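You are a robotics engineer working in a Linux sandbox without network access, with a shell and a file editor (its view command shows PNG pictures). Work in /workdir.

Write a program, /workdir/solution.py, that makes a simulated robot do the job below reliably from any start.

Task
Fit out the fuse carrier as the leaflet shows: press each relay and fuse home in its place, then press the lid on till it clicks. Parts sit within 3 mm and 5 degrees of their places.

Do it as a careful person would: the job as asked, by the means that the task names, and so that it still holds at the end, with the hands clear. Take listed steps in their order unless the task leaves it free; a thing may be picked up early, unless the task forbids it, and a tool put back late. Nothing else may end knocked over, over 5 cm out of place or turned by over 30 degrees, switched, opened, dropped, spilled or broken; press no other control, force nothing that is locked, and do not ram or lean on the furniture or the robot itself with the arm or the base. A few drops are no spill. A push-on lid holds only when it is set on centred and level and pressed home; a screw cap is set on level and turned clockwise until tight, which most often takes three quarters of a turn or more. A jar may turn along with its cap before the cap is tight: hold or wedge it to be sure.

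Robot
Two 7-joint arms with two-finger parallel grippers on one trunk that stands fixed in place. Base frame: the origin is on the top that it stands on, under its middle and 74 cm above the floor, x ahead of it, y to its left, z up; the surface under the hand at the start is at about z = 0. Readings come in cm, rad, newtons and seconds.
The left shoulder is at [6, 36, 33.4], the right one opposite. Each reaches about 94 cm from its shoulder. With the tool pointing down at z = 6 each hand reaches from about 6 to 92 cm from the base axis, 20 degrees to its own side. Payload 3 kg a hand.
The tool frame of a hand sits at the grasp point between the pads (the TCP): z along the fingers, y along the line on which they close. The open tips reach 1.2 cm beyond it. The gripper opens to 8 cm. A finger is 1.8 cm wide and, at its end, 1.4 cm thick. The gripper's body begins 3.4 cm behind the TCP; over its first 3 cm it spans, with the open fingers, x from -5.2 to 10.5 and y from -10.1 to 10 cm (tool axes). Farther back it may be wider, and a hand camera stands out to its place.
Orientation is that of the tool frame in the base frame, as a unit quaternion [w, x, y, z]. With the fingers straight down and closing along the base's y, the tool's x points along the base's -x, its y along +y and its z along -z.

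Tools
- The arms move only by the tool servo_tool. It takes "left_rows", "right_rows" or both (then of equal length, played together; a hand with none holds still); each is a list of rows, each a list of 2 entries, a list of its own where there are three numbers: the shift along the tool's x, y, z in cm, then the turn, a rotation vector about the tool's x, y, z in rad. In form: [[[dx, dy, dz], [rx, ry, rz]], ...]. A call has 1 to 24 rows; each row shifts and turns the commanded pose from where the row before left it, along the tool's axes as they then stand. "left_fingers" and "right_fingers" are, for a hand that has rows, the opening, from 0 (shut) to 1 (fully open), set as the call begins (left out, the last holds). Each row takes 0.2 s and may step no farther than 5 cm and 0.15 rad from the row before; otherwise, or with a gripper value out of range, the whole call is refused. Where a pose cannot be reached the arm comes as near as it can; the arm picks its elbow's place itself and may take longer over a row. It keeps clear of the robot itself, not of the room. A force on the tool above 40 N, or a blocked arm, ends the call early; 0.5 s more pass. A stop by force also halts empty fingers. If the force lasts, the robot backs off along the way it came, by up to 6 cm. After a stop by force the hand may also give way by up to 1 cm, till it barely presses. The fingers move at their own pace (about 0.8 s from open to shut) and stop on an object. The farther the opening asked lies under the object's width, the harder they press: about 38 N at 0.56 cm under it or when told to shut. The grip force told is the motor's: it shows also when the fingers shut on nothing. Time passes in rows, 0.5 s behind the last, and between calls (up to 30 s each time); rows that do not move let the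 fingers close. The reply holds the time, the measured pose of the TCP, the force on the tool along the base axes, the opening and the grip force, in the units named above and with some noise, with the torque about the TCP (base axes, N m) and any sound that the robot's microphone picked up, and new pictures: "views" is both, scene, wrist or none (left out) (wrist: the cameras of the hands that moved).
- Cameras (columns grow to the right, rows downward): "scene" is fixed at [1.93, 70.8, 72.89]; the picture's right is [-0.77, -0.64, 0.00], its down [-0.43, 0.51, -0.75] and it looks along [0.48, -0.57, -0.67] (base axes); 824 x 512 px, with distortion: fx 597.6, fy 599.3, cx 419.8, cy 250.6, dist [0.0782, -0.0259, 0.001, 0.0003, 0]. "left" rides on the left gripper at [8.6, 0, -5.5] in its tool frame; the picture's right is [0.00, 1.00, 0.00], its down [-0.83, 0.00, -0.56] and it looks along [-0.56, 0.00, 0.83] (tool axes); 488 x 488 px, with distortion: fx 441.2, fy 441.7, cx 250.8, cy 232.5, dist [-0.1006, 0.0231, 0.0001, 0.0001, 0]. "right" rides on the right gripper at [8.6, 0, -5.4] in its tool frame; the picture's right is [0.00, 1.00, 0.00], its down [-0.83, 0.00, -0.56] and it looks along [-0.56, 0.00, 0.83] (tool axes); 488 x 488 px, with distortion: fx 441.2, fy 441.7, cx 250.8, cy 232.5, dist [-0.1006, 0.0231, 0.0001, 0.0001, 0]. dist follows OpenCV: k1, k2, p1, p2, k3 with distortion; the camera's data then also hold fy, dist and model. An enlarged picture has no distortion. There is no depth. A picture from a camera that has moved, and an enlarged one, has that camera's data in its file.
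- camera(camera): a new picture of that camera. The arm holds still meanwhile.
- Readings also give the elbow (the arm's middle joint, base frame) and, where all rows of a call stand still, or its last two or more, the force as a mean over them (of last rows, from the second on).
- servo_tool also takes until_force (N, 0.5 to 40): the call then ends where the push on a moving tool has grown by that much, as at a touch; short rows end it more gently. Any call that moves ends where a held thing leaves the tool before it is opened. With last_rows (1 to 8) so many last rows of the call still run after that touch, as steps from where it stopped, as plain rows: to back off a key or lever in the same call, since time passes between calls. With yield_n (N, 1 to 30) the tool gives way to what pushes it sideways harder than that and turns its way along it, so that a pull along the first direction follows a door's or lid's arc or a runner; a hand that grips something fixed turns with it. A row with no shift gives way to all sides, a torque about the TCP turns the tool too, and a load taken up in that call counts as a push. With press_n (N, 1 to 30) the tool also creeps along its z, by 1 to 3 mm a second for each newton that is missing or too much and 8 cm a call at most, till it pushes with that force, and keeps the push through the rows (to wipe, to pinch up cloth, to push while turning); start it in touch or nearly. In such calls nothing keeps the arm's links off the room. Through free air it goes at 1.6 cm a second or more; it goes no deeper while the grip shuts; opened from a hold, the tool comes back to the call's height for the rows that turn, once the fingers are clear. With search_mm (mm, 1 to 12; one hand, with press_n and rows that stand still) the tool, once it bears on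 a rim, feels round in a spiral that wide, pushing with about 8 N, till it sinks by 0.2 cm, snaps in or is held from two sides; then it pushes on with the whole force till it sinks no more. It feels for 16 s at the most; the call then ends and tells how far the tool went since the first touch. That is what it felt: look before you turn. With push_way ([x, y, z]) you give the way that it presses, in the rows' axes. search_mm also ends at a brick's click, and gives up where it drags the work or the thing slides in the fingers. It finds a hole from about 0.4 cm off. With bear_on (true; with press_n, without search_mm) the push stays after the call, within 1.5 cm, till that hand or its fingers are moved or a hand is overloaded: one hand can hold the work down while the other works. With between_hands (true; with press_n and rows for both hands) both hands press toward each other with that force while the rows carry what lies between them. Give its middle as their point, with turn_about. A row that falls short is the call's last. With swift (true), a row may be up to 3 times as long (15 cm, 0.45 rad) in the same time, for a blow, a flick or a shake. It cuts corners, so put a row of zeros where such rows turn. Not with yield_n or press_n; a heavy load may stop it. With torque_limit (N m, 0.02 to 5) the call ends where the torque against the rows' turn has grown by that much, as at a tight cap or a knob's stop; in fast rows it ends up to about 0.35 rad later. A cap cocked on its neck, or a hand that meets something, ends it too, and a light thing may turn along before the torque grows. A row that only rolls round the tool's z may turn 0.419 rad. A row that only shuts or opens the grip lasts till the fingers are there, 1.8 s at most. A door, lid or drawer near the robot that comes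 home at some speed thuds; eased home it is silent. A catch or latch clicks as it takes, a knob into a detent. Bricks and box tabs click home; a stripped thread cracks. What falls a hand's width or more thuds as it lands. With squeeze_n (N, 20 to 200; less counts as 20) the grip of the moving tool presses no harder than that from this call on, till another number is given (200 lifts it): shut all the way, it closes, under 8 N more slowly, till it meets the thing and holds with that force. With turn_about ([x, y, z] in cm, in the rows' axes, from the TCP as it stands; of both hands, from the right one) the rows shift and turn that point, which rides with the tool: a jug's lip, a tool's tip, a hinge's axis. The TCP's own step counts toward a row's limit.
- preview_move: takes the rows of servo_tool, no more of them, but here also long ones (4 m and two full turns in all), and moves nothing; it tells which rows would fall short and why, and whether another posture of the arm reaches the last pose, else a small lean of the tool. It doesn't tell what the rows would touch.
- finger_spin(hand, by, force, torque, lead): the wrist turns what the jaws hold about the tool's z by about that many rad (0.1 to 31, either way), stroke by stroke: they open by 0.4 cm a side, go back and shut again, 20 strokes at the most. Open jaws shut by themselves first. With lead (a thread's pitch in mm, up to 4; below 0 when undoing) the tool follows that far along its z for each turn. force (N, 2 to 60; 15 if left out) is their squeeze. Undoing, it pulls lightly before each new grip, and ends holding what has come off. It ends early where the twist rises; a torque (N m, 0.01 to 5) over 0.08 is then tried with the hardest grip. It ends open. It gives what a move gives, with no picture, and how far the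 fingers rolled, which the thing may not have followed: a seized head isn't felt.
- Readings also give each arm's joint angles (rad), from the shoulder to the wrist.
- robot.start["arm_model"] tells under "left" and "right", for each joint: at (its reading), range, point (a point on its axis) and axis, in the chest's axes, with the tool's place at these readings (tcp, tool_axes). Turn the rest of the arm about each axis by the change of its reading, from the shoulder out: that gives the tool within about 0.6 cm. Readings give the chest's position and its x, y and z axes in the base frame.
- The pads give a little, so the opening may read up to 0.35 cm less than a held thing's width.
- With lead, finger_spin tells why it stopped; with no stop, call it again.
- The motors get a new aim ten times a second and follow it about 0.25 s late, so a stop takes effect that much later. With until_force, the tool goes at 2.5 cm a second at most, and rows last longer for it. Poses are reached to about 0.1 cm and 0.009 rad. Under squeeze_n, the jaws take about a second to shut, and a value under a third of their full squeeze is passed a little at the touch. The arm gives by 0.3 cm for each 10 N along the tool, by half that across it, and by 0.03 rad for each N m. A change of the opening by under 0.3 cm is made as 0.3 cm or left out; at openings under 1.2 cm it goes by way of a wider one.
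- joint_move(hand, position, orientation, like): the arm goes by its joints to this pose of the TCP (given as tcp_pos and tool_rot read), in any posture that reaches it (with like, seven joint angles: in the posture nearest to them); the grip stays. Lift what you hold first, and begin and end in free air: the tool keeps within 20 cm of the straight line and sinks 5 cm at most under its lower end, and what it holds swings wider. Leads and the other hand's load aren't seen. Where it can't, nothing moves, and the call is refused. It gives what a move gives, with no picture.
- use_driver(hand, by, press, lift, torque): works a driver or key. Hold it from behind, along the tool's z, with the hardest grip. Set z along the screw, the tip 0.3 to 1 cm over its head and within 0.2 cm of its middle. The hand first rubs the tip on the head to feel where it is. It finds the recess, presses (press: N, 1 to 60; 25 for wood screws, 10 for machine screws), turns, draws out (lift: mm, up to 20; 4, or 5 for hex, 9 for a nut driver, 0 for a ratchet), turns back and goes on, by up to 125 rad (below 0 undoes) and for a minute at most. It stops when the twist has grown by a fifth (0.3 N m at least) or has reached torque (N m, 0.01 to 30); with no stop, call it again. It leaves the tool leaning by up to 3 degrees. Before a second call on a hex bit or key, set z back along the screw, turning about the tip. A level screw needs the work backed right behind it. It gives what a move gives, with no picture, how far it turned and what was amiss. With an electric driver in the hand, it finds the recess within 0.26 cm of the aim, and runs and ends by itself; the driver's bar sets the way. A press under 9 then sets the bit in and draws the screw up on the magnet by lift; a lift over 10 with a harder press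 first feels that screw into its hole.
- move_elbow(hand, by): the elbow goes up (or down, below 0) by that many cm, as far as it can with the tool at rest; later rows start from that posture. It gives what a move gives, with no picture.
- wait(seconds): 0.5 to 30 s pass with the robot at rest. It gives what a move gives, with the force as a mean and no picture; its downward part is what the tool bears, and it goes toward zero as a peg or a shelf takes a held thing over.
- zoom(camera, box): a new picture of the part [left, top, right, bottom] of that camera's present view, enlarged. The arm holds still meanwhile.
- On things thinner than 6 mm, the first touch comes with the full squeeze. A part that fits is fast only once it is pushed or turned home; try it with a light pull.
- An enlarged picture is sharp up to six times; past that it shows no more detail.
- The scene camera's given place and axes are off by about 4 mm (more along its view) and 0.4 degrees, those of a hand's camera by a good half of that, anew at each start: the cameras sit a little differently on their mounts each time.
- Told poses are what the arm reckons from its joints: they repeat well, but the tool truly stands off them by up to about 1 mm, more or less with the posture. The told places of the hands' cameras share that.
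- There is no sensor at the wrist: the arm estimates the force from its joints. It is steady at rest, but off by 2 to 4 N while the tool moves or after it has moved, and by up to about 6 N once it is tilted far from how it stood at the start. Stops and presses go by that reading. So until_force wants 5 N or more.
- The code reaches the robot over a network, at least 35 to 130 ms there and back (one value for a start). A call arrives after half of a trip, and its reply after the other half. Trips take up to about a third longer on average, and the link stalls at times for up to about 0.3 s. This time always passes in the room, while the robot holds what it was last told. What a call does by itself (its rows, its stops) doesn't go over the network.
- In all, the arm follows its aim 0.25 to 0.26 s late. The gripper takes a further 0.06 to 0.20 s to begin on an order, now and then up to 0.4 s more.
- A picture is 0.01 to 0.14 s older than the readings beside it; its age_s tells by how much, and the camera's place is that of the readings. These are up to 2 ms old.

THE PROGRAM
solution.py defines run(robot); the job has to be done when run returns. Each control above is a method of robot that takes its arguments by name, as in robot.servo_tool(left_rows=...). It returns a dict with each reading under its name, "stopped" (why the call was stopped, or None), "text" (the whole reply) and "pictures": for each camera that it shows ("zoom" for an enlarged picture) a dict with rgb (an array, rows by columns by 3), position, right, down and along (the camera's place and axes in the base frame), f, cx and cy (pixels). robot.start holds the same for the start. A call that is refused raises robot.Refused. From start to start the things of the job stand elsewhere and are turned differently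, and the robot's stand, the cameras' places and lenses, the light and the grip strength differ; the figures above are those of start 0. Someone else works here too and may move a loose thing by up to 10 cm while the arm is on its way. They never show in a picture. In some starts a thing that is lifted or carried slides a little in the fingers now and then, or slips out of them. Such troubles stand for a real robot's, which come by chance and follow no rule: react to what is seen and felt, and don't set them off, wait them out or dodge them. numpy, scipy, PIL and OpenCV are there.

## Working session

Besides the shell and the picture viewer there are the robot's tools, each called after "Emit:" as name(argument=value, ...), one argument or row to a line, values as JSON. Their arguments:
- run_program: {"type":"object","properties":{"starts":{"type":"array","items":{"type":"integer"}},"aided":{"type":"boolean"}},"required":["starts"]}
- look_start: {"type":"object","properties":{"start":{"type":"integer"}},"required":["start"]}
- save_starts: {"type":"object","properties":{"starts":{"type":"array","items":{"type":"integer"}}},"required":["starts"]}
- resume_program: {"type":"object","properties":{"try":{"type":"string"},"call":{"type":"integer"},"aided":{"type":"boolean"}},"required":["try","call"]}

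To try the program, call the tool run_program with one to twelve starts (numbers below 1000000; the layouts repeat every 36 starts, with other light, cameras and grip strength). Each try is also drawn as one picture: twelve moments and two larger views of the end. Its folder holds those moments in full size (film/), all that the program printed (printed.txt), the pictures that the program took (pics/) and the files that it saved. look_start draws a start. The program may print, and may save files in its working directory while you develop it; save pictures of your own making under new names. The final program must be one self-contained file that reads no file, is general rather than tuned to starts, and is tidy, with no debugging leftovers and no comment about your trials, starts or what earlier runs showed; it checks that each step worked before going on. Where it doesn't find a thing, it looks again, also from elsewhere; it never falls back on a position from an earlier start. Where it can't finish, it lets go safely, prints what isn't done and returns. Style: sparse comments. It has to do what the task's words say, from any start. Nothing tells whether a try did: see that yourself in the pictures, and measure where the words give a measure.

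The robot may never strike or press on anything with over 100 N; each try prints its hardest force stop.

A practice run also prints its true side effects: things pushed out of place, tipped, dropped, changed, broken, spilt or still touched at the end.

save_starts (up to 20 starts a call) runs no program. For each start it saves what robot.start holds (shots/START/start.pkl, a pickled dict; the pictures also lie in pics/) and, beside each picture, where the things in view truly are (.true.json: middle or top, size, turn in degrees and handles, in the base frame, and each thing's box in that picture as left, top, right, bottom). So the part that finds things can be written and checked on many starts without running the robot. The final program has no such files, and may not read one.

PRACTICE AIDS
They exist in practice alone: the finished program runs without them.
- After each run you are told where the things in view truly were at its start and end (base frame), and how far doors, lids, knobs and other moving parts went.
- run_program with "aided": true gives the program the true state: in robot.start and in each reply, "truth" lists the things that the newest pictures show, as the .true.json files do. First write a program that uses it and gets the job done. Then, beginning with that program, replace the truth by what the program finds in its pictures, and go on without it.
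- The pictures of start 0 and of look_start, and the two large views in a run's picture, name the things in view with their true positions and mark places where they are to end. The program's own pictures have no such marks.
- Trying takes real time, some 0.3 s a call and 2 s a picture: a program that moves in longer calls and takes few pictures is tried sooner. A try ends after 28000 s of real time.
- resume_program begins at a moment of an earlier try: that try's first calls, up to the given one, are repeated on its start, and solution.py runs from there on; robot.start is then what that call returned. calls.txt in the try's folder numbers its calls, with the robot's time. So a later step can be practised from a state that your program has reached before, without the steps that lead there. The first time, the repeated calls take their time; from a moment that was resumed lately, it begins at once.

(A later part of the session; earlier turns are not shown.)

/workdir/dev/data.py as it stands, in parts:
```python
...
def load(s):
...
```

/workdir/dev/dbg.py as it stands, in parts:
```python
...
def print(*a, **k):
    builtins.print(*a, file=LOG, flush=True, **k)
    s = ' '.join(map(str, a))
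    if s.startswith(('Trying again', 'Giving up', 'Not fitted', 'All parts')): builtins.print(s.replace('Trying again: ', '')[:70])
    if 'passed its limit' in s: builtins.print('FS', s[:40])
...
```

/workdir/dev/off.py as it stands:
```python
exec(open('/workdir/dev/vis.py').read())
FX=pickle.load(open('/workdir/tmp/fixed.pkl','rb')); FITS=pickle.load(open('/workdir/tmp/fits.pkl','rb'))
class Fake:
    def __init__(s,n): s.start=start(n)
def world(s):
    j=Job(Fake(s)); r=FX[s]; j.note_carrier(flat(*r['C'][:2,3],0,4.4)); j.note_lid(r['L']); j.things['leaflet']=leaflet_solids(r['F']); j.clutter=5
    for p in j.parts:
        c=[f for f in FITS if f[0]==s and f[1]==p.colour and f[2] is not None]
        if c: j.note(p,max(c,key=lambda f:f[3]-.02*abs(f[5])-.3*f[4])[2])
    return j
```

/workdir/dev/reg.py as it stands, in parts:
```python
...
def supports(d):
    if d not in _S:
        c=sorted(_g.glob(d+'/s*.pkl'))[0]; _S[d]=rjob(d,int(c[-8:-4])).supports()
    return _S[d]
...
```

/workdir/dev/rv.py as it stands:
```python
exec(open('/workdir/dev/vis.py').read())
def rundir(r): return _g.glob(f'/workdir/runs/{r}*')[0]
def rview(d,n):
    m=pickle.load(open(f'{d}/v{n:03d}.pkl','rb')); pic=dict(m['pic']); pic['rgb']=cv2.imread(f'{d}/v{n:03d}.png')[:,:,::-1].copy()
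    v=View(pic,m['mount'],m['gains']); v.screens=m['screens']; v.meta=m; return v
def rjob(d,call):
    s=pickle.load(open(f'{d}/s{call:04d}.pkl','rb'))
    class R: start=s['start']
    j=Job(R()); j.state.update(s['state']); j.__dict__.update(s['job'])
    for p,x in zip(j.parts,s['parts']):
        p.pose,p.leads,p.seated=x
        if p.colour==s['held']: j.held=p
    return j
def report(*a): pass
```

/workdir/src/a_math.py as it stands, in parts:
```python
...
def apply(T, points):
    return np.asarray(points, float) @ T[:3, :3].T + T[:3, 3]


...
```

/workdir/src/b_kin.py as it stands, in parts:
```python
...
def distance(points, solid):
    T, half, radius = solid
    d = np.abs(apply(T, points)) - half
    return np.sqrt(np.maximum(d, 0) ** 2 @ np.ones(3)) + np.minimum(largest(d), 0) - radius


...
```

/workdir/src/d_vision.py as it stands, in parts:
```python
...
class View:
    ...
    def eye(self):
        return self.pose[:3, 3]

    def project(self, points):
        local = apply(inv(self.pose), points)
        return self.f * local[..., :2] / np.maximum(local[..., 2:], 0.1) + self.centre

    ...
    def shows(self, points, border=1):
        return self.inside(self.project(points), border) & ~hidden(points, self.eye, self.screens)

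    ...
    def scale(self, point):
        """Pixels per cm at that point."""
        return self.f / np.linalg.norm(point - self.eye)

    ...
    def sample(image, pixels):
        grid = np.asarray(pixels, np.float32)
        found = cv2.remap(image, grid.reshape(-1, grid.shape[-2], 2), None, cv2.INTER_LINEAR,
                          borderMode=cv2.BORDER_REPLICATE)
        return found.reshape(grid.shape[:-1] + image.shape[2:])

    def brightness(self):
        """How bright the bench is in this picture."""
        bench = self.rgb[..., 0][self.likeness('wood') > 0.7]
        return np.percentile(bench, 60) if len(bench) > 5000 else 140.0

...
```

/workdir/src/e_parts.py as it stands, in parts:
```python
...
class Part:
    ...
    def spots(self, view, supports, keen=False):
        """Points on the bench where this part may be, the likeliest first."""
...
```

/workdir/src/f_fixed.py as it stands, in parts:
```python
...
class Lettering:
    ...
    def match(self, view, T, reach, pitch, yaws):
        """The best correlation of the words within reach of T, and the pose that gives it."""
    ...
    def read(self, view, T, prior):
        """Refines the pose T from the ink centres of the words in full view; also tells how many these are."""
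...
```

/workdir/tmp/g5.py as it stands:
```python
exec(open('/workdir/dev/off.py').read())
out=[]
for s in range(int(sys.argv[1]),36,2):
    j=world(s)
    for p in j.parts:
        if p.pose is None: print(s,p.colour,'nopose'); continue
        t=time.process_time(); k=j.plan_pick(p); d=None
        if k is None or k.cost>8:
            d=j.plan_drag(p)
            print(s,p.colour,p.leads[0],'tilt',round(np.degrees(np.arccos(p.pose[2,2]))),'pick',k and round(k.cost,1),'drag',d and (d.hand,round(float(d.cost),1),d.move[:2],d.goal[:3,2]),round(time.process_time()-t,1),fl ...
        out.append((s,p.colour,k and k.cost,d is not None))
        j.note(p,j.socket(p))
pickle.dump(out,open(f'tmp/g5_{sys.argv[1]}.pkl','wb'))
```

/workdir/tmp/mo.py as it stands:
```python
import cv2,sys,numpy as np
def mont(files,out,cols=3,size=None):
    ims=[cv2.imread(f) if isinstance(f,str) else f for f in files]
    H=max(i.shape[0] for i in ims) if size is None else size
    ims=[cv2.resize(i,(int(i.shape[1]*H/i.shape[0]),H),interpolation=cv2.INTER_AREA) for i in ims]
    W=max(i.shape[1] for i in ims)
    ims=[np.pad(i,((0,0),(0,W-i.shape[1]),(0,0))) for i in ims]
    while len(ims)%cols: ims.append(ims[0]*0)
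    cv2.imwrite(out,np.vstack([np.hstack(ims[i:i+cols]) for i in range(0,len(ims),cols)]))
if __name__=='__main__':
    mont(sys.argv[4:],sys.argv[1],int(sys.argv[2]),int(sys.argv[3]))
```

```bash
cd /workdir && (python tmp/g5.py 0 > tmp/g5_0.txt 2>&1 &) ; python tmp/g5.py 1 > tmp/g5_1.txt 2>&1; sleep 20; cat tmp/g5_0.txt tmp/g5_1.txt | sort -n | cut -c1-170
```

```text
1 red [47.63 -8.15  0.44] tilt 89 pick None drag ('right', 5.9, array([11.5,  0. ]), array([-0.01, -0.  , -1.  ])) 1.8
2 orange [ 29.09 -11.73   1.05] tilt 86 pick None drag ('left', 5.5, array([-5.75, -9.96]), array([-0.12,  0.  , -0.99])) 2.1
2 red [ 15.78 -13.53   0.41] tilt 90 pick None drag ('left', 2.8, array([-4.76, -2.75]), array([-0.25, -0.04, -0.97])) 10.0
3 orange [ 34.33 -23.14   0.45] tilt 90 pick 8.2 drag ('left', 2.2, array([5.5, 0. ]), array([ 0.,  0., -1.])) 1.2
3 red [ 11.35 -20.86   0.44] tilt 90 pick 8.9 drag ('left', 2.7, array([1.42, 5.31]), array([-0.09, -0.26, -0.96])) 3.3
5 green [27.12  2.91  1.99] tilt 90 pick None drag ('right', 3.4, array([11.11,  2.98]), array([ 0.,  0., -1.])) 5.1
5 orange [ 12.26 -24.59   0.46] tilt 90 pick None drag ('left', 5.3, array([2.59, 9.66]), array([-0.34, -0.35, -0.87])) 3.8
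7 green [ 12.4  -19.54   1.84] tilt 84 pick 15.2 drag ('left', 11.5, array([-3.86,  1.04]), array([-0.05, -0.13, -0.99])) 11.1
7 orange [  2.2  -19.2    0.45] tilt 89 pick 9.6 drag ('left', 6.0, array([6.06, 3.5 ]), array([-0.11, -0.45, -0.89])) 6.9
7 red [ 24.04 -29.29   0.41] tilt 90 pick 8.9 drag ('left', 3.2, array([ 3.46, -2.  ]), array([-0.21, -0.37, -0.91])) 5.7
9 blue [32.19  4.43  0.82] tilt 73 pick 9.1 drag ('right', 2.9, array([1.81, 6.76]), array([ 0.,  0., -1.])) 2.5
9 orange [ 16.9  -41.29   0.43] tilt 90 pick None drag ('right', 6.0, array([ 5.  , -8.66]), array([-0.42,  0.69, -0.59])) 1.6
9 red [ 15.85 -24.85   0.43] tilt 90 pick None drag ('left', 3.1, array([ 0., 10.]), array([-0.2 , -0.35, -0.91])) 1.3
10 grey [27.87 12.93  2.01] tilt 90 pick None drag ('right', 2.3, array([-9.96,  5.75]), array([ 0.,  0., -1.])) 3.2
11 green [37.46 -2.66  1.69] tilt 90 pick None drag ('left', 4.6, array([  5.69, -21.25]), array([ 0.,  0., -1.])) 2.2
13 orange [9.43 0.7  0.43] tilt 90 pick None drag ('left', 4.8, array([ 2.2 , -8.21]), array([-0.81,  0.09, -0.58])) 3.0
13 red [25.95 -8.76  0.75] tilt 78 pick None drag ('left', 3.0, array([ 5.  , -8.66]), array([ 0.,  0., -1.])) 3.0
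14 blue [40.65  0.64  0.45] tilt 90 pick None drag ('right', 4.2, array([ 0. , 17.5]), array([-0.25, -0.04, -0.97])) 0.5
15 red [22.28  5.5   0.72] tilt 90 pick None drag ('right', 3.6, array([-5.75,  9.96]), array([ 0.,  0., -1.])) 0.9
16 grey [28.01 23.2   2.02] tilt 90 pick None drag ('right', 3.0, array([9.19, 9.19]), array([ 0.,  0., -1.])) 2.6
17 red [38.09 -3.59  0.75] tilt 82 pick None drag ('right', 4.7, array([ 0., 22.]), array([-0.26,  0.  , -0.97])) 0.8
19 orange [37.26 -4.92  0.85] tilt 85 pick None drag ('left', 2.5, array([ 1.81, -6.76]), array([ 0.,  0., -1.])) 0.6
20 blue [35.68 -1.72  0.42] tilt 90 pick None drag ('left', 4.8, array([ -0. , -17.5]), array([-0.26,  0.  , -0.97])) 0.6
21 blue [9.33 3.78 0.45] tilt 90 pick None drag ('left', 3.9, array([1.42, 5.31]), array([-0.52,  0.31, -0.79])) 2.0
22 blue [ 37.45 -11.26   0.74] tilt 88 pick None drag ('left', 4.0, array([  2.98, -11.11]), array([-0.26,  0.03, -0.97])) 0.8
22 grey [20.61 26.73  1.41] tilt 90 pick 9.3 drag ('right', 2.7, array([-5.  , -8.66]), array([-0.14,  0.24, -0.96])) 4.4
22 red [ 21.75 -16.57   0.66] tilt 94 pick 9.6 drag ('left', 2.0, array([-6.76,  1.81]), array([-0.26,  0.  , -0.97])) 1.5
24 blue [ 37.72 -13.51   0.72] tilt 90 pick None drag ('left', 4.2, array([ 0., 10.]), array([-0.26,  0.  , -0.97])) 0.6
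24 orange [ 22.51 -21.44   0.75] tilt 89 pick None drag ('left', 3.6, array([-9.96,  5.75]), array([-0.16,  0.08, -0.98])) 1.2
24 red [ 37.77 -34.33   0.42] tilt 90 pick 12.4 drag ('left', 1.6, array([-5.5,  0. ]), array([ 0.,  0., -1.])) 2.4
25 blue [ 21.79 -16.67   1.02] tilt 90 pick None drag ('left', 4.3, array([  3.36, -12.56]), array([ 0.,  0., -1.])) 2.2
27 green [10.16 25.02  1.4 ] tilt 90 pick None drag ('right', 7.3, array([ -0., -10.]), array([-0.31,  0.47, -0.82])) 5.5
29 orange [22.29  4.8   0.7 ] tilt 91 pick None drag ('right', 4.7, array([-9.19,  9.19]), array([ 0.26, -0.  , -0.97])) 7.2
30 grey [11.34 22.57  1.4 ] tilt 90 pick None drag ('right', 3.1, array([-0. , -8.5]), array([-0.2 ,  0.35, -0.91])) 2.6
30 red [  7.76 -24.43   0.42] tilt 90 pick None drag ('right', 8.3, array([2.75, 4.76]), array([-0.35, -0.75, -0.57])) 3.3
31 blue [ 22.42 -10.94   0.77] tilt 81 pick None drag ('left', 2.5, array([-8.5,  0. ]), array([-0.26,  0.  , -0.97])) 1.2
33 orange [14.26 -8.71  0.45] tilt 90 pick None drag ('left', 4.8, array([-6.01, -6.01]), array([-0.25,  0.04, -0.97])) 7.4
33 red [  8.35 -16.63   0.45] tilt 89 pick 9.2 drag ('left', 2.2, array([0., 4.]), array([-0.,  0., -1.])) 5.8
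34 blue [32.52 -5.52  0.74] tilt 87 pick None drag ('left', 5.7, array([ 3.36, 12.56]), array([-0.26,  0.  , -0.97])) 0.7
34 green [17.38 -3.84  1.68] tilt 85 pick None drag ('right', 4.6, array([-4.92, 18.35]), array([-0.42,  0.  , -0.91])) 8.1
35 orange [42.11 -2.56  0.46] tilt 89 pick None drag ('right', 5.5, array([-1.42, -5.31]), array([ 0.01, -0.01, -1.  ])) 1.0
```

```bash
cd /workdir && cat tmp/r2.py; cat dev/reg.py; cat dev/data.py | head -40; ls runs | tr '\n' ' '; du -sh runs; df -h . | tail -1
```

```text
exec(open('/workdir/dev/reg.py').read())
pat,cols=sys.argv[1],sys.argv[2].split(',')
out={}
for d,n,tag,r,tr,tt in reports(pat):
    if r['colour'] not in cols or tr is None or tag in('again2','offer','again'): continue
    p=PARTS[r['colour']]; v=rview(d,n)
    if tag=='examine':
        bl=sorted(p.blobs(v),key=lambda q:np.linalg.norm(q-244))[:1]
        if not bl: out.setdefault(tag,[]).append(f'{d[-2:]}#{n} noblob' if np.linalg.norm(centre(p,r['T'])-tr)<3 else ''); continue
        T,ra=p.locate(v,bl[0],supports(d))
    elif tag=='held':
        g,ra=p.in_hand(v,v.meta['tool'],r['grasp']); T=v.meta['tool']@g
    else: T,ra=p.in_socket(v,r['T'])
    e=np.linalg.norm(centre(p,T)-tr); bad=e>0.45 or abs(tilt(T)-tt)>8
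    out.setdefault(tag,[]).append(f"{d[-2:]}#{n} {r['rating']:.2f}>{ra:.2f}"+(f' BAD({e:.1f},{tilt(T)}/{tt})' if bad else ''))
for k,v in out.items(): print(k,'; '.join(v))
exec(open('/workdir/dev/rv.py').read())
import re,os
def reports(pat):
    """yields (dir, n, tag, pkl, true centre or None, true tilt)"""
    for d in sorted(_g.glob(f'/workdir/runs/{pat}')):
        for l in open(d+'/printed.txt'):
            m=re.match(r'\s+#(\d+) (\w+) (\w+) r(\S+) \[(.*?)\] tilt (\d+)(?: \| err \[(.*?)\] tilt (\d+))?',l)
            if not m: continue
            n,tag=int(m[1]),m[2]; f=f'{d}/r{n:03d}_{tag}.pkl'
            if not os.path.exists(f) or not os.path.exists(f'{d}/v{n:03d}.png'): continue
            c=np.array(m[5].split(),float); tr=None if m[7] is None else c-np.array(m[7].split(),float)
            yield d,n,tag,pickle.load(open(f,'rb')),tr,m[8] and int(m[8])
_S={}
def supports(d):
    if d not in _S:
        c=sorted(_g.glob(d+'/s*.pkl'))[0]; _S[d]=rjob(d,int(c[-8:-4])).supports()
    return _S[d]
def centre(p,T): return apply(T,[0,0,(p.height-p.pins)/2])
def tilt(T): return round(np.degrees(np.arccos(T[2,2])))
import glob,json,cv2,numpy as np,pickle
def load(s):
    d=[g for g in glob.glob(f'/workdir/runs/0??_start{s}') if g.split('/')[-1][:3] in('009','010','011','012')][0]
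    j=json.load(open(d+'/tags.json')); fs=sorted(glob.glob(d+'/pics/*_zoom.png')); assert len(fs)==len(j['tags'])
    for t,f in zip(j['tags'],fs):
        p={k:(np.array(v) if isinstance(v,list) else v) for k,v in json.load(open(f[:-3]+'json')).items()}
        p['rgb']=cv2.imread(f)[:,:,::-1].copy(); t['pic']=p
    T=j['truth']
    for x in json.load(open(f'/workdir/shots/{s}/pics/000_scene.true.json'))['things']: T.setdefault(x['name'],x)
    return j['tags'],T
def start(s): return pickle.load(open(f'/workdir/shots/{s}/start.pkl','rb'))
002_start1 004_start0 005_start0 006_start15 007_start0 008_start0 009_start0 009_start1 009_start2 010_start10 010_start11 010_start12 010_start13 010_start3 010_start4 010_start5 010_start6 010_start7 010_start8 010_start9 011_start14 011_start15 011_start16 011_start17 011_start18 011_start19 011_start20 011_start21 011_start22 011_start23 011_start24 012_start25 012_start26 012_start27 012_start28 012_start29 012_start30 012_start31 012_start32 012_start33 012_start34 012_start35 013_start0 014_start0 015_start0 016_start0 017_start0 018_start0 019_start0 020_start0 021_start0 022_start0 023_start3 023_start5 023_start9 024_start5 025_start1 025_start11 025_start13 025_start2 025_start5 025_start9 026_start5 027_start5 028_start10 028_start14 028_start2 028_start27 028_start30 028_start34 028_start4 028_start5 028_start6 028_start7 028_start8 028_start9 2.0G	runs
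/dev/vda        252G  3.6G   78G   5% /
```

```bash
cd /workdir && cat > dev/grey.py <<'X'
exec(open('/workdir/dev/reg.py').read())
def true0(s,colour):
    for f in ('scene','left','right'):
        for x in json.load(open(f'/workdir/shots/{s}/pics/000_{f}.true.json'))['things']:
            if x['name'].startswith(colour): return np.array(x['centre'],float)
def cases(colour='grey',pats=('028_*',)):
    """(dir, n, view, true centre) for full views taken before the part is first gripped"""
    for d in sorted(sum((_g.glob(f'/workdir/runs/{p}') for p in pats),[])):
        f=d+'/log.txt' if os.path.exists(d+'/log.txt') else d+'/printed.txt'
        reps=[]; last=10**6
        for l in open(f):
            m=re.match(r'\s+#(\d+) (\w+) (\w+) r(\S+) \[(.*?)\] tilt (\d+)(?: \| err \[(.*?)\] tilt (\d+))?',l)
            if not m or m[3]!=colour or m[7] is None: continue
            e=np.array(m[7].split(),float); reps.append((int(m[1]),np.array(m[5].split(),float)-e))
            if m[2]=='again' and np.linalg.norm(e)<1: last=int(m[1]); break
        if not reps or not _g.glob(d+'/s*.pkl'): continue
        tr=reps[-1][1]
        if any(np.linalg.norm(t-tr)>1 for _,t in reps): last=min(n for n,t in reps if np.linalg.norm(t-reps[0][1])>1)-1; tr=reps[0][1]
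        for n in range(min(last,400)):
            if not os.path.exists(f'{d}/v{n:03d}.pkl'): continue
            m=pickle.load(open(f'{d}/v{n:03d}.pkl','rb'))
            if m['pic']['f']>520 or m['gap']>1: continue
            v=rview(d,n); v.screens=[s for s in v.screens if distance(tr,s)>0.5]
            yield d,n,v,tr
X
cat > tmp/k4.py <<'X'
exec(open('/workdir/dev/grey.py').read())
p=PARTS['grey']; miss=[]; fp=[]; hit=0; tot=0
def crop(v,pt,txt):
    c=v.project(pt); r=max(24,int(4*v.scale(pt))); im=np.clip(v.rgb,0,255).astype(np.uint8)[:,:,::-1]
    im=cv2.resize(cv2.getRectSubPix(im,(2*r,2*r),tuple(map(float,c))),(160,160),interpolation=cv2.INTER_CUBIC)
    cv2.putText(im,txt,(2,12),0,.42,(0,0,255),1); return im
for d,n,v,tr in cases():
    sp=p.spots(v,supports(d)); vis=v.shows(tr+np.r_[np.eye(3),-np.eye(3)[:2]],8).all()
    ok=[np.linalg.norm(s-tr)<2.2 for s in sp]
    if vis:
        tot+=1; hit+=any(ok)
        if not any(ok): miss.append(crop(v,tr,f'{d.split("start")[1]}#{n} b{v.brightness():.0f} v{v.sample(v.rgb,v.project(tr+[0,0,1.3])[None])[0].max():.0f}'))
    fp+=[crop(v,s,f'{d.split("start")[1]}#{n} {i}') for i,(s,o) in enumerate(zip(sp,ok)) if not o]
print('visible',tot,'hit',hit,'false',len(fp))
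def sheet(ims,f,cols=10):
    ims=ims+[ims[0]*0]*(-len(ims)%cols); cv2.imwrite(f,np.vstack([np.hstack(ims[i:i+cols]) for i in range(0,len(ims),cols)]))
if miss: sheet(miss[:60],'/workdir/tmp/m.png')
if fp: sheet(fp[::max(1,len(fp)//60)][:60],'/workdir/tmp/m2.png')
X
time python tmp/k4.py
```

```text
visible 72 hit 34 false 347
real	0m28.059s
user	0m28.065s
sys	0m0.435s
```

View /workdir/tmp/m.png

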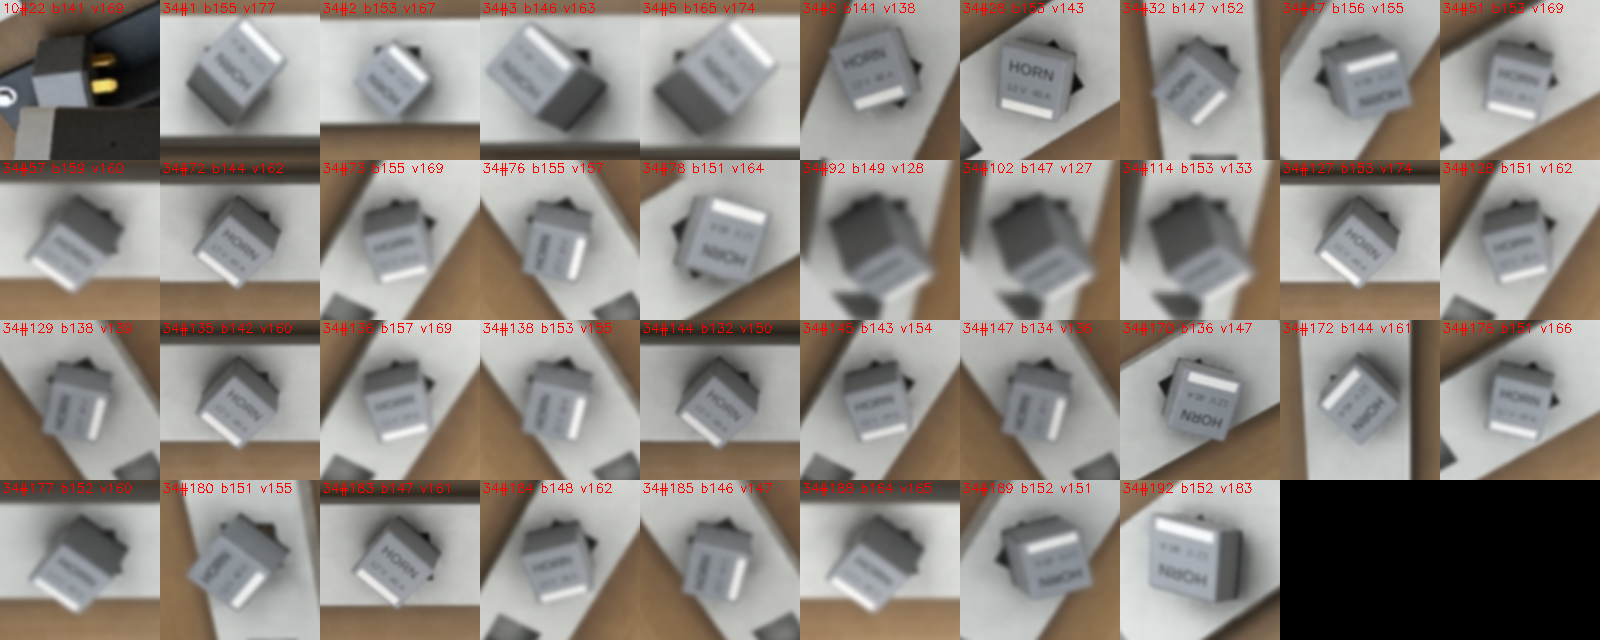

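View /workdir/tmp/m2.png

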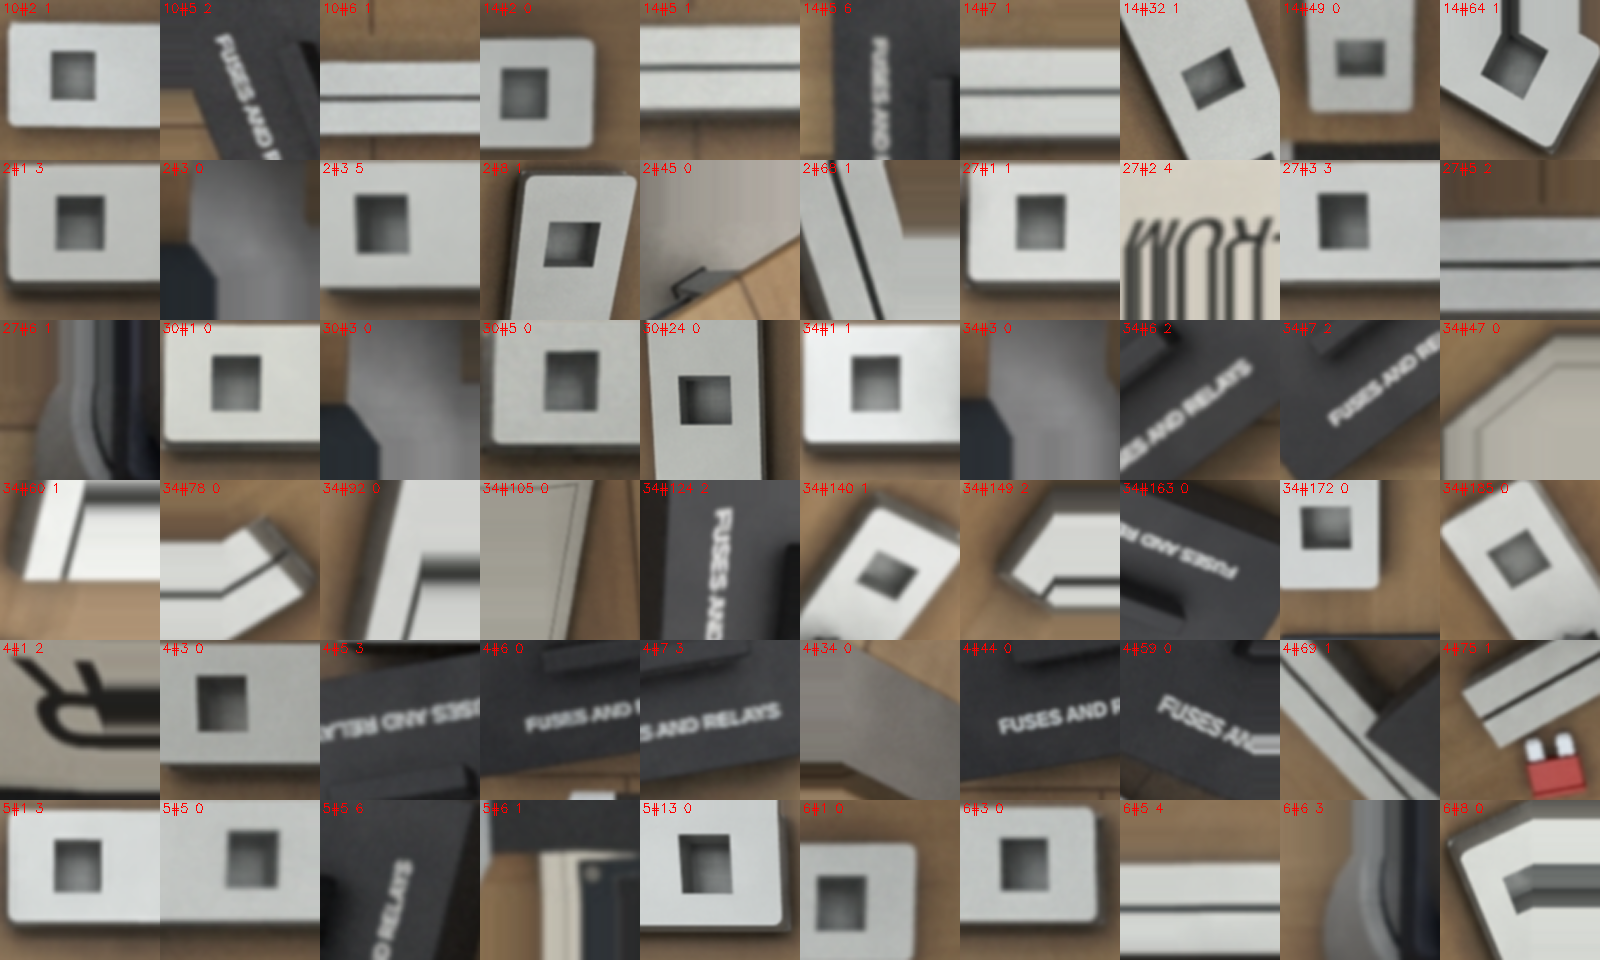

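```bash
cd /workdir && cat > tmp/k5.py <<'X'
exec(open('/workdir/dev/grey.py').read())
import collections
R=collections.defaultdict(lambda:collections.defaultdict(list))
CJ={}
for d,n,v,tr in cases(pats=('028_*','025_*','023_*')):
    if d not in CJ: CJ[d]=rjob(d,int(sorted(_g.glob(d+'/s*.pkl'))[0][-8:-4]))
    j=CJ[d]; key=(d.split('/')[-1],v.meta['hand']); b=v.brightness()
    g=np.array([(x,y,0) for x in np.linspace(-.6,.6,5) for y in np.linspace(-.6,.6,5)])
    def add(name,pts):
        v.screens=[s for s in v.screens if distance(pts,s).min()>0.3]
        ok=v.shows(pts,4)
        if ok.mean()>.4:
            c=np.median(v.sample(v.rgb,v.project(pts[ok])),0); R[key][name].append([c[0]/c[1],c[2]/c[1],c[1]/b])
    add('relay',tr+g+[0,0,1.4])
    add('rack',apply(j.carrier,np.array([(-3.8+x,23.5+y,-2.65) for x in(-1.9,1.9) for y in np.linspace(-8,8,9)])))
    add('rack2',apply(j.carrier,np.array([(-6.7+x,-23.5+y,-2.55) for x in(-1,1) for y in np.linspace(-8,8,9)])))
    if j.lid is not None: add('lid',apply(j.lid,np.array([(x,y,0.05) for x in(-4.6,4.6,-2,2) for y in np.linspace(-6,6,5)])))
for k in R:
    print(k[0],k[1][0],' '.join(f'{n} {np.mean(v,0)}±{np.std(v,0)[1]:.2f}' for n,v in R[k].items()))
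X
python tmp/k5.py
```

```text
023_start3 l rack [0.99 0.99 1.53]±0.00 rack2 [0.98 0.99 1.4 ]±0.00 lid [0.99 1.02 0.44]±0.00 relay [0.95 1.05 1.11]±0.00
023_start3 r rack [0.99 0.98 1.57]±0.00 relay [0.96 1.02 1.15]±0.00 rack2 [0.98 0.98 1.34]±0.00 lid [0.99 1.03 0.42]±0.00
023_start5 l relay [0.96 1.05 1.08]±0.00 rack [0.98 0.99 1.5 ]±0.00
023_start5 r relay [0.96 1.05 1.04]±0.00 rack [0.99 0.98 1.46]±0.00 rack2 [0.98 0.99 1.4 ]±0.00 lid [0.98 1.03 0.41]±0.01
023_start9 l rack [0.99 0.96 1.47]±0.01 relay [0.97 1.02 1.1 ]±0.00
023_start9 r rack [1.   0.97 1.42]±0.01 rack2 [0.99 0.97 1.39]±0.01 lid [1.   1.01 0.37]±0.01 relay [0.97 1.04 1.19]±0.00
025_start1 l rack [0.99 0.98 1.42]±0.00 rack2 [0.99 0.98 1.46]±0.00 relay [0.96 1.03 1.18]±0.00
025_start1 r rack2 [0.99 0.98 1.41]±0.00 lid [1.   1.03 0.38]±0.00 rack [0.99 0.98 1.38]±0.00 relay [0.97 1.03 1.18]±0.00
025_start11 l relay [0.96 1.04 1.11]±0.00 rack [0.98 0.99 1.46]±0.00 lid [0.98 1.03 0.53]±0.00 rack2 [0.98 0.99 1.47]±0.00
025_start11 r relay [0.96 1.04 1.06]±0.00 rack [0.98 0.98 1.45]±0.00 rack2 [0.98 0.98 1.4 ]±0.00 lid [1.   1.03 0.41]±0.01
025_start13 l relay [0.96 1.04 1.07]±0.00 rack [0.99 0.97 1.47]±0.00 rack2 [1.   0.97 1.5 ]±0.00
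025_start13 r relay [0.96 1.03 1.02]±0.00 rack2 [1.   0.97 1.4 ]±0.00 lid [1.   1.01 0.38]±0.00
025_start2 l rack [0.99 0.98 1.5 ]±0.00 relay [0.96 1.04 1.27]±0.00 lid [0.99 1.03 0.49]±0.00 rack2 [0.98 0.98 1.46]±0.00
025_start2 r rack2 [0.99 0.98 1.36]±0.00 lid [0.99 1.02 0.4 ]±0.01 rack [0.99 0.98 1.46]±0.00 relay [0.97 1.04 1.21]±0.00
025_start5 l relay [0.95 1.05 1.06]±0.00 rack [0.98 0.99 1.49]±0.00
025_start5 r relay [0.95 1.05 1.05]±0.00 rack [0.98 0.98 1.45]±0.00 rack2 [0.98 0.99 1.42]±0.00 lid [0.98 1.02 0.41]±0.01
025_start9 l rack [0.99 0.96 1.47]±0.01 relay [0.97 1.02 1.19]±0.00
025_start9 r rack [1.   0.97 1.36]±0.01 rack2 [0.99 0.97 1.4 ]±0.01 lid [1.01 1.02 0.37]±0.00 relay [0.97 1.04 1.13]±0.00
028_start10 l relay [0.97 1.06 1.05]±0.00 rack [0.98 1.   1.44]±0.00 rack2 [0.98 1.   1.48]±0.00
028_start10 r relay [0.96 1.05 0.99]±0.00 rack2 [0.99 0.99 1.45]±0.00 lid [1.   1.02 0.42]±0.01 rack [0.99 0.99 1.4 ]±0.00
028_start14 l rack [0.98 0.99 1.45]±0.00 rack2 [0.99 0.98 1.52]±0.00 lid [0.99 1.03 0.41]±0.00 relay [0.95 1.05 1.04]±0.00
028_start14 r rack2 [0.99 0.98 1.45]±0.00 lid [0.99 1.03 0.39]±0.00 relay [0.95 1.05 1.05]±0.00 rack [0.99 0.98 1.47]±0.00
028_start2 l rack [0.99 0.98 1.51]±0.00 relay [0.96 1.04 1.2 ]±0.00 rack2 [0.98 0.98 1.35]±0.00 lid [0.98 1.03 0.35]±0.00
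028_start2 r rack2 [0.99 0.98 1.33]±0.00 lid [1.   1.02 0.4 ]±0.00 rack [0.99 0.98 1.55]±0.00
028_start27 l relay [1.05 0.63 0.86]±0.01 rack [0.99 0.99 1.49]±0.00
028_start27 r relay [0.97 1.02 0.9 ]±0.06 rack2 [0.99 0.99 1.39]±0.00 lid [0.99 1.04 0.39]±0.01 rack [0.99 0.99 1.34]±0.00
028_start30 l rack [0.99 0.97 1.48]±0.00 relay [0.96 1.04 1.07]±0.01
028_start30 r rack2 [0.99 0.98 1.37]±0.00 lid [0.99 1.02 0.39]±0.01 relay [0.96 1.03 1.07]±0.00 rack [0.99 0.98 1.38]±0.00
028_start34 l relay [0.96 1.04 1.03]±0.00 rack [0.98 0.99 1.36]±0.00 rack2 [0.98 0.99 1.39]±0.00 lid [1.   1.04 0.43]±0.00
028_start34 r relay [0.97 1.04 0.99]±0.00 rack [0.99 0.98 1.35]±0.00 rack2 [0.99 0.98 1.34]±0.00 lid [1.   1.02 0.39]±0.01
028_start4 l relay [0.97 1.03 1.01]±0.00 rack [0.99 0.97 1.4 ]±0.01 rack2 [0.99 0.97 1.37]±0.00 lid [1.   1.01 0.39]±0.01
028_start4 r relay [0.96 1.05 0.97]±0.00 rack2 [0.98 1.   1.32]±0.00 lid [0.99 1.04 0.4 ]±0.01
028_start5 l relay [0.95 1.06 1.06]±0.00 rack [0.98 0.99 1.48]±0.00
028_start5 r relay [0.96 1.05 1.06]±0.00 rack [0.98 0.99 1.49]±0.00 rack2 [0.98 0.99 1.42]±0.00 lid [0.98 1.03 0.41]±0.00
028_start6 l rack [0.98 0.99 1.52]±0.00 relay [0.95 1.05 1.18]±0.00 rack2 [0.98 0.99 1.42]±0.00 lid [0.98 1.04 0.42]±0.00
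028_start6 r rack [0.99 0.98 1.46]±0.00 rack2 [0.99 0.98 1.42]±0.00 lid [0.98 1.02 0.41]±0.01
028_start8 l rack [0.98 0.99 1.49]±0.00 relay [0.96 1.05 1.17]±0.00
028_start8 r rack2 [0.98 0.99 1.42]±0.00 lid [0.99 1.03 0.4 ]±0.00 relay [0.96 1.05 1.03]±0.00 rack [0.99 0.98 1.37]±0.00
028_start9 l rack [0.99 0.97 1.48]±0.01 relay [0.97 1.03 1.11]±0.00
028_start9 r rack [0.99 0.97 1.42]±0.01 rack2 [0.99 0.97 1.4 ]±0.01 lid [1.   1.02 0.37]±0.00 relay [0.97 1.04 1.19]±0.00
```

```bash
cd /workdir && n=$(grep -n "#81 examine grey" runs/028_start4/log.txt | cut -d: -f1); sed -n $n,$((n+48))p runs/028_start4/log.txt | cut -c1-150; python tmp/mo.py tmp/m.png 6 300 runs/028_start4/r08[1-8]_{examine,again2}.jpg
```

```text
   #81 examine grey r0.74 [31.56 18.28  1.42] tilt 90 | err [-0.04  0.18  0.02] tilt 90
== pick_up grey HORN relay
   plan_pick 2.1s ('right', np.float64(3.7), array([31.36, 18.1 ,  2.83]), 22, np.float64(4.4))
  [326] jo l  [32.81, 69.82, 34.34] F [0.8, 1.3, -1.7] g 0.0  
  [327] se r {'f': 0.55} [32.82, -69.76, 34.33] F [0.6, 2.4, -0.7] g 4.42  
  [331] jo r  [49.52, -38.51, 40.48] F [0.5, -0.6, 1.3] g 4.42  
  [333] jo r  [35.42, -4.43, 51.25] F [1.3, -0.1, 1.8] g 4.42  
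  [336] jo r  [28.85, 19.37, 9.8] F [0.1, 0.1, -1.6] g 4.42  
   #82 again grey r0.71 [31.63 18.13  1.34] tilt 90 | err [ 0.03  0.03 -0.06] tilt 90
   #82 again2 grey r0.71 [31.62 18.15  1.37] tilt 90 | err [ 0.02  0.05 -0.03] tilt 90
   plan_pick 2.0s ('right', np.float64(3.6), array([31.42, 17.98,  2.77]), 22, np.float64(4.4))
  [339] se r {'f': 0.55} [28.86, 19.45, 9.83] F [-0.7, 0.6, -0.5] g 4.42  
  [342] se r {'until': 10.0} [31.52, 17.98, 2.73] F [1.4, 1.9, 1.4] g 4.42  
  [344] se r {'f': 0.0} [31.49, 18.01, 2.77] F [1.2, 2.1, 2.3] g 3.06  
  [345] se r {'f': 0.55} [31.5, 18.01, 2.76] F [1.5, 1.8, 1.5] g 4.35  
Trying again: the right hand did not close squarely on the grey HORN relay
  [346] se r  [28.86, 19.43, 9.86] F [0.9, 0.3, 0.4] g 4.35  
-- call 296
== find grey HORN relay
  [350] jo r  [33.21, 15.21, 21.06] F [1.3, 1.0, -0.2] g 4.35  
  [352] se r {'f': 0.0} [33.21, 15.19, 20.95] F [0.7, 0.6, -0.7] g 0.0  
   #84 examine grey r0.87 [31.73 18.08  1.39] tilt 90 | err [ 0.03 -0.02 -0.01] tilt 90
== pick_up grey HORN relay
   plan_pick 2.3s ('left', np.float64(5.0), array([31.53, 17.9 ,  2.79]), 22, np.float64(4.4))
  [359] jo r  [52.19, -31.27, 50.69] F [2.0, 1.2, -0.5] g 0.0  
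  [364] jo r  [32.79, -69.67, 34.3] F [0.0, 0.7, 1.5] g 0.0  
  [365] se l {'f': 0.55} [32.77, 69.76, 34.29] F [-1.8, 0.4, -2.3] g 4.42  
  [370] jo l  [35.56, 33.07, 39.54] F [-0.3, 2.3, -1.3] g 4.42  
   REFUSED joint_move it found no way there; nothing moved [ 1.83 -0.44 -1.6   2.92 -2.1   0.37  0.88]
  [372] jo l  [44.36, 30.37, 25.76] F [-0.7, 0.1, -1.2] g 4.42  
   REFUSED joint_move it found no way there; nothing moved [ 1.83 -0.44 -1.6   2.92 -2.1   0.37  0.88]
  [374] jo l  [41.33, 22.65, 17.22] F [-0.2, 1.3, -1.6] g 4.42  
   REFUSED joint_move it found no way there; nothing moved [ 1.83 -0.44 -1.6   2.92 -2.1   0.37  0.88]
   REFUSED joint_move it found no way there; nothing moved [ 1.57 -0.46 -1.36  2.89 -1.81  0.45  0.87]
  [377] se l {'until': 15.0} [37.01, 19.67, 13.38] F [-2.1, -0.2, -1.0] g 4.42  
   REFUSED joint_move it found no way there; nothing moved [ 1.83 -0.44 -1.6   2.92 -2.1   0.37  0.88]
   REFUSED joint_move it found no way there; nothing moved [ 1.57 -0.33 -1.33  2.89 -1.95  0.29  0.94]
  [379] se l {'until': 15.0} [34.98, 18.93, 12.34] F [0.9, 0.6, -0.2] g 4.42  
   REFUSED joint_move it found no way there; nothing moved [ 1.83 -0.44 -1.6   2.92 -2.1   0.37  0.88]
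   REFUSED joint_move it found no way there; nothing moved [ 1.61 -0.3  -1.36  2.88 -2.07  0.25  1.  ]
  [380] se l {'until': 15.0} [34.22, 18.53, 12.0] F [-2.2, 1.5, -1.1] g 4.42  
   REFUSED joint_move it found no way there; nothing moved [ 1.83 -0.44 -1.6   2.92 -2.1   0.37  0.88]
   REFUSED joint_move it found no way there; nothing moved [ 1.65 -0.3  -1.39  2.88 -2.14  0.25  1.04]
  [381] se l {'until': 15.0} [33.67, 18.25, 11.75] F [-1.4, 1.0, -0.5] g 4.42  
   REFUSED joint_move it found no way there; nothing moved [ 1.83 -0.44 -1.6   2.92 -2.1   0.37  0.88]
  [383] se l {'until': 15.0} [31.52, 17.9, 9.75] F [-0.2, 0.7, -0.4] g 4.42  
   #85 again grey r0.56 [31.93 18.12  1.34] tilt 91 | err [ 0.23  0.02 -0.06] tilt 90
   #85 again2 grey r0.56 [31.93 18.15  1.35] tilt 90 | err [ 0.23  0.05 -0.05] tilt 90
   plan_pick 1.9s ('left', np.float64(5.4), array([31.72, 17.97,  2.76]), 23, np.float64(4.4))
```

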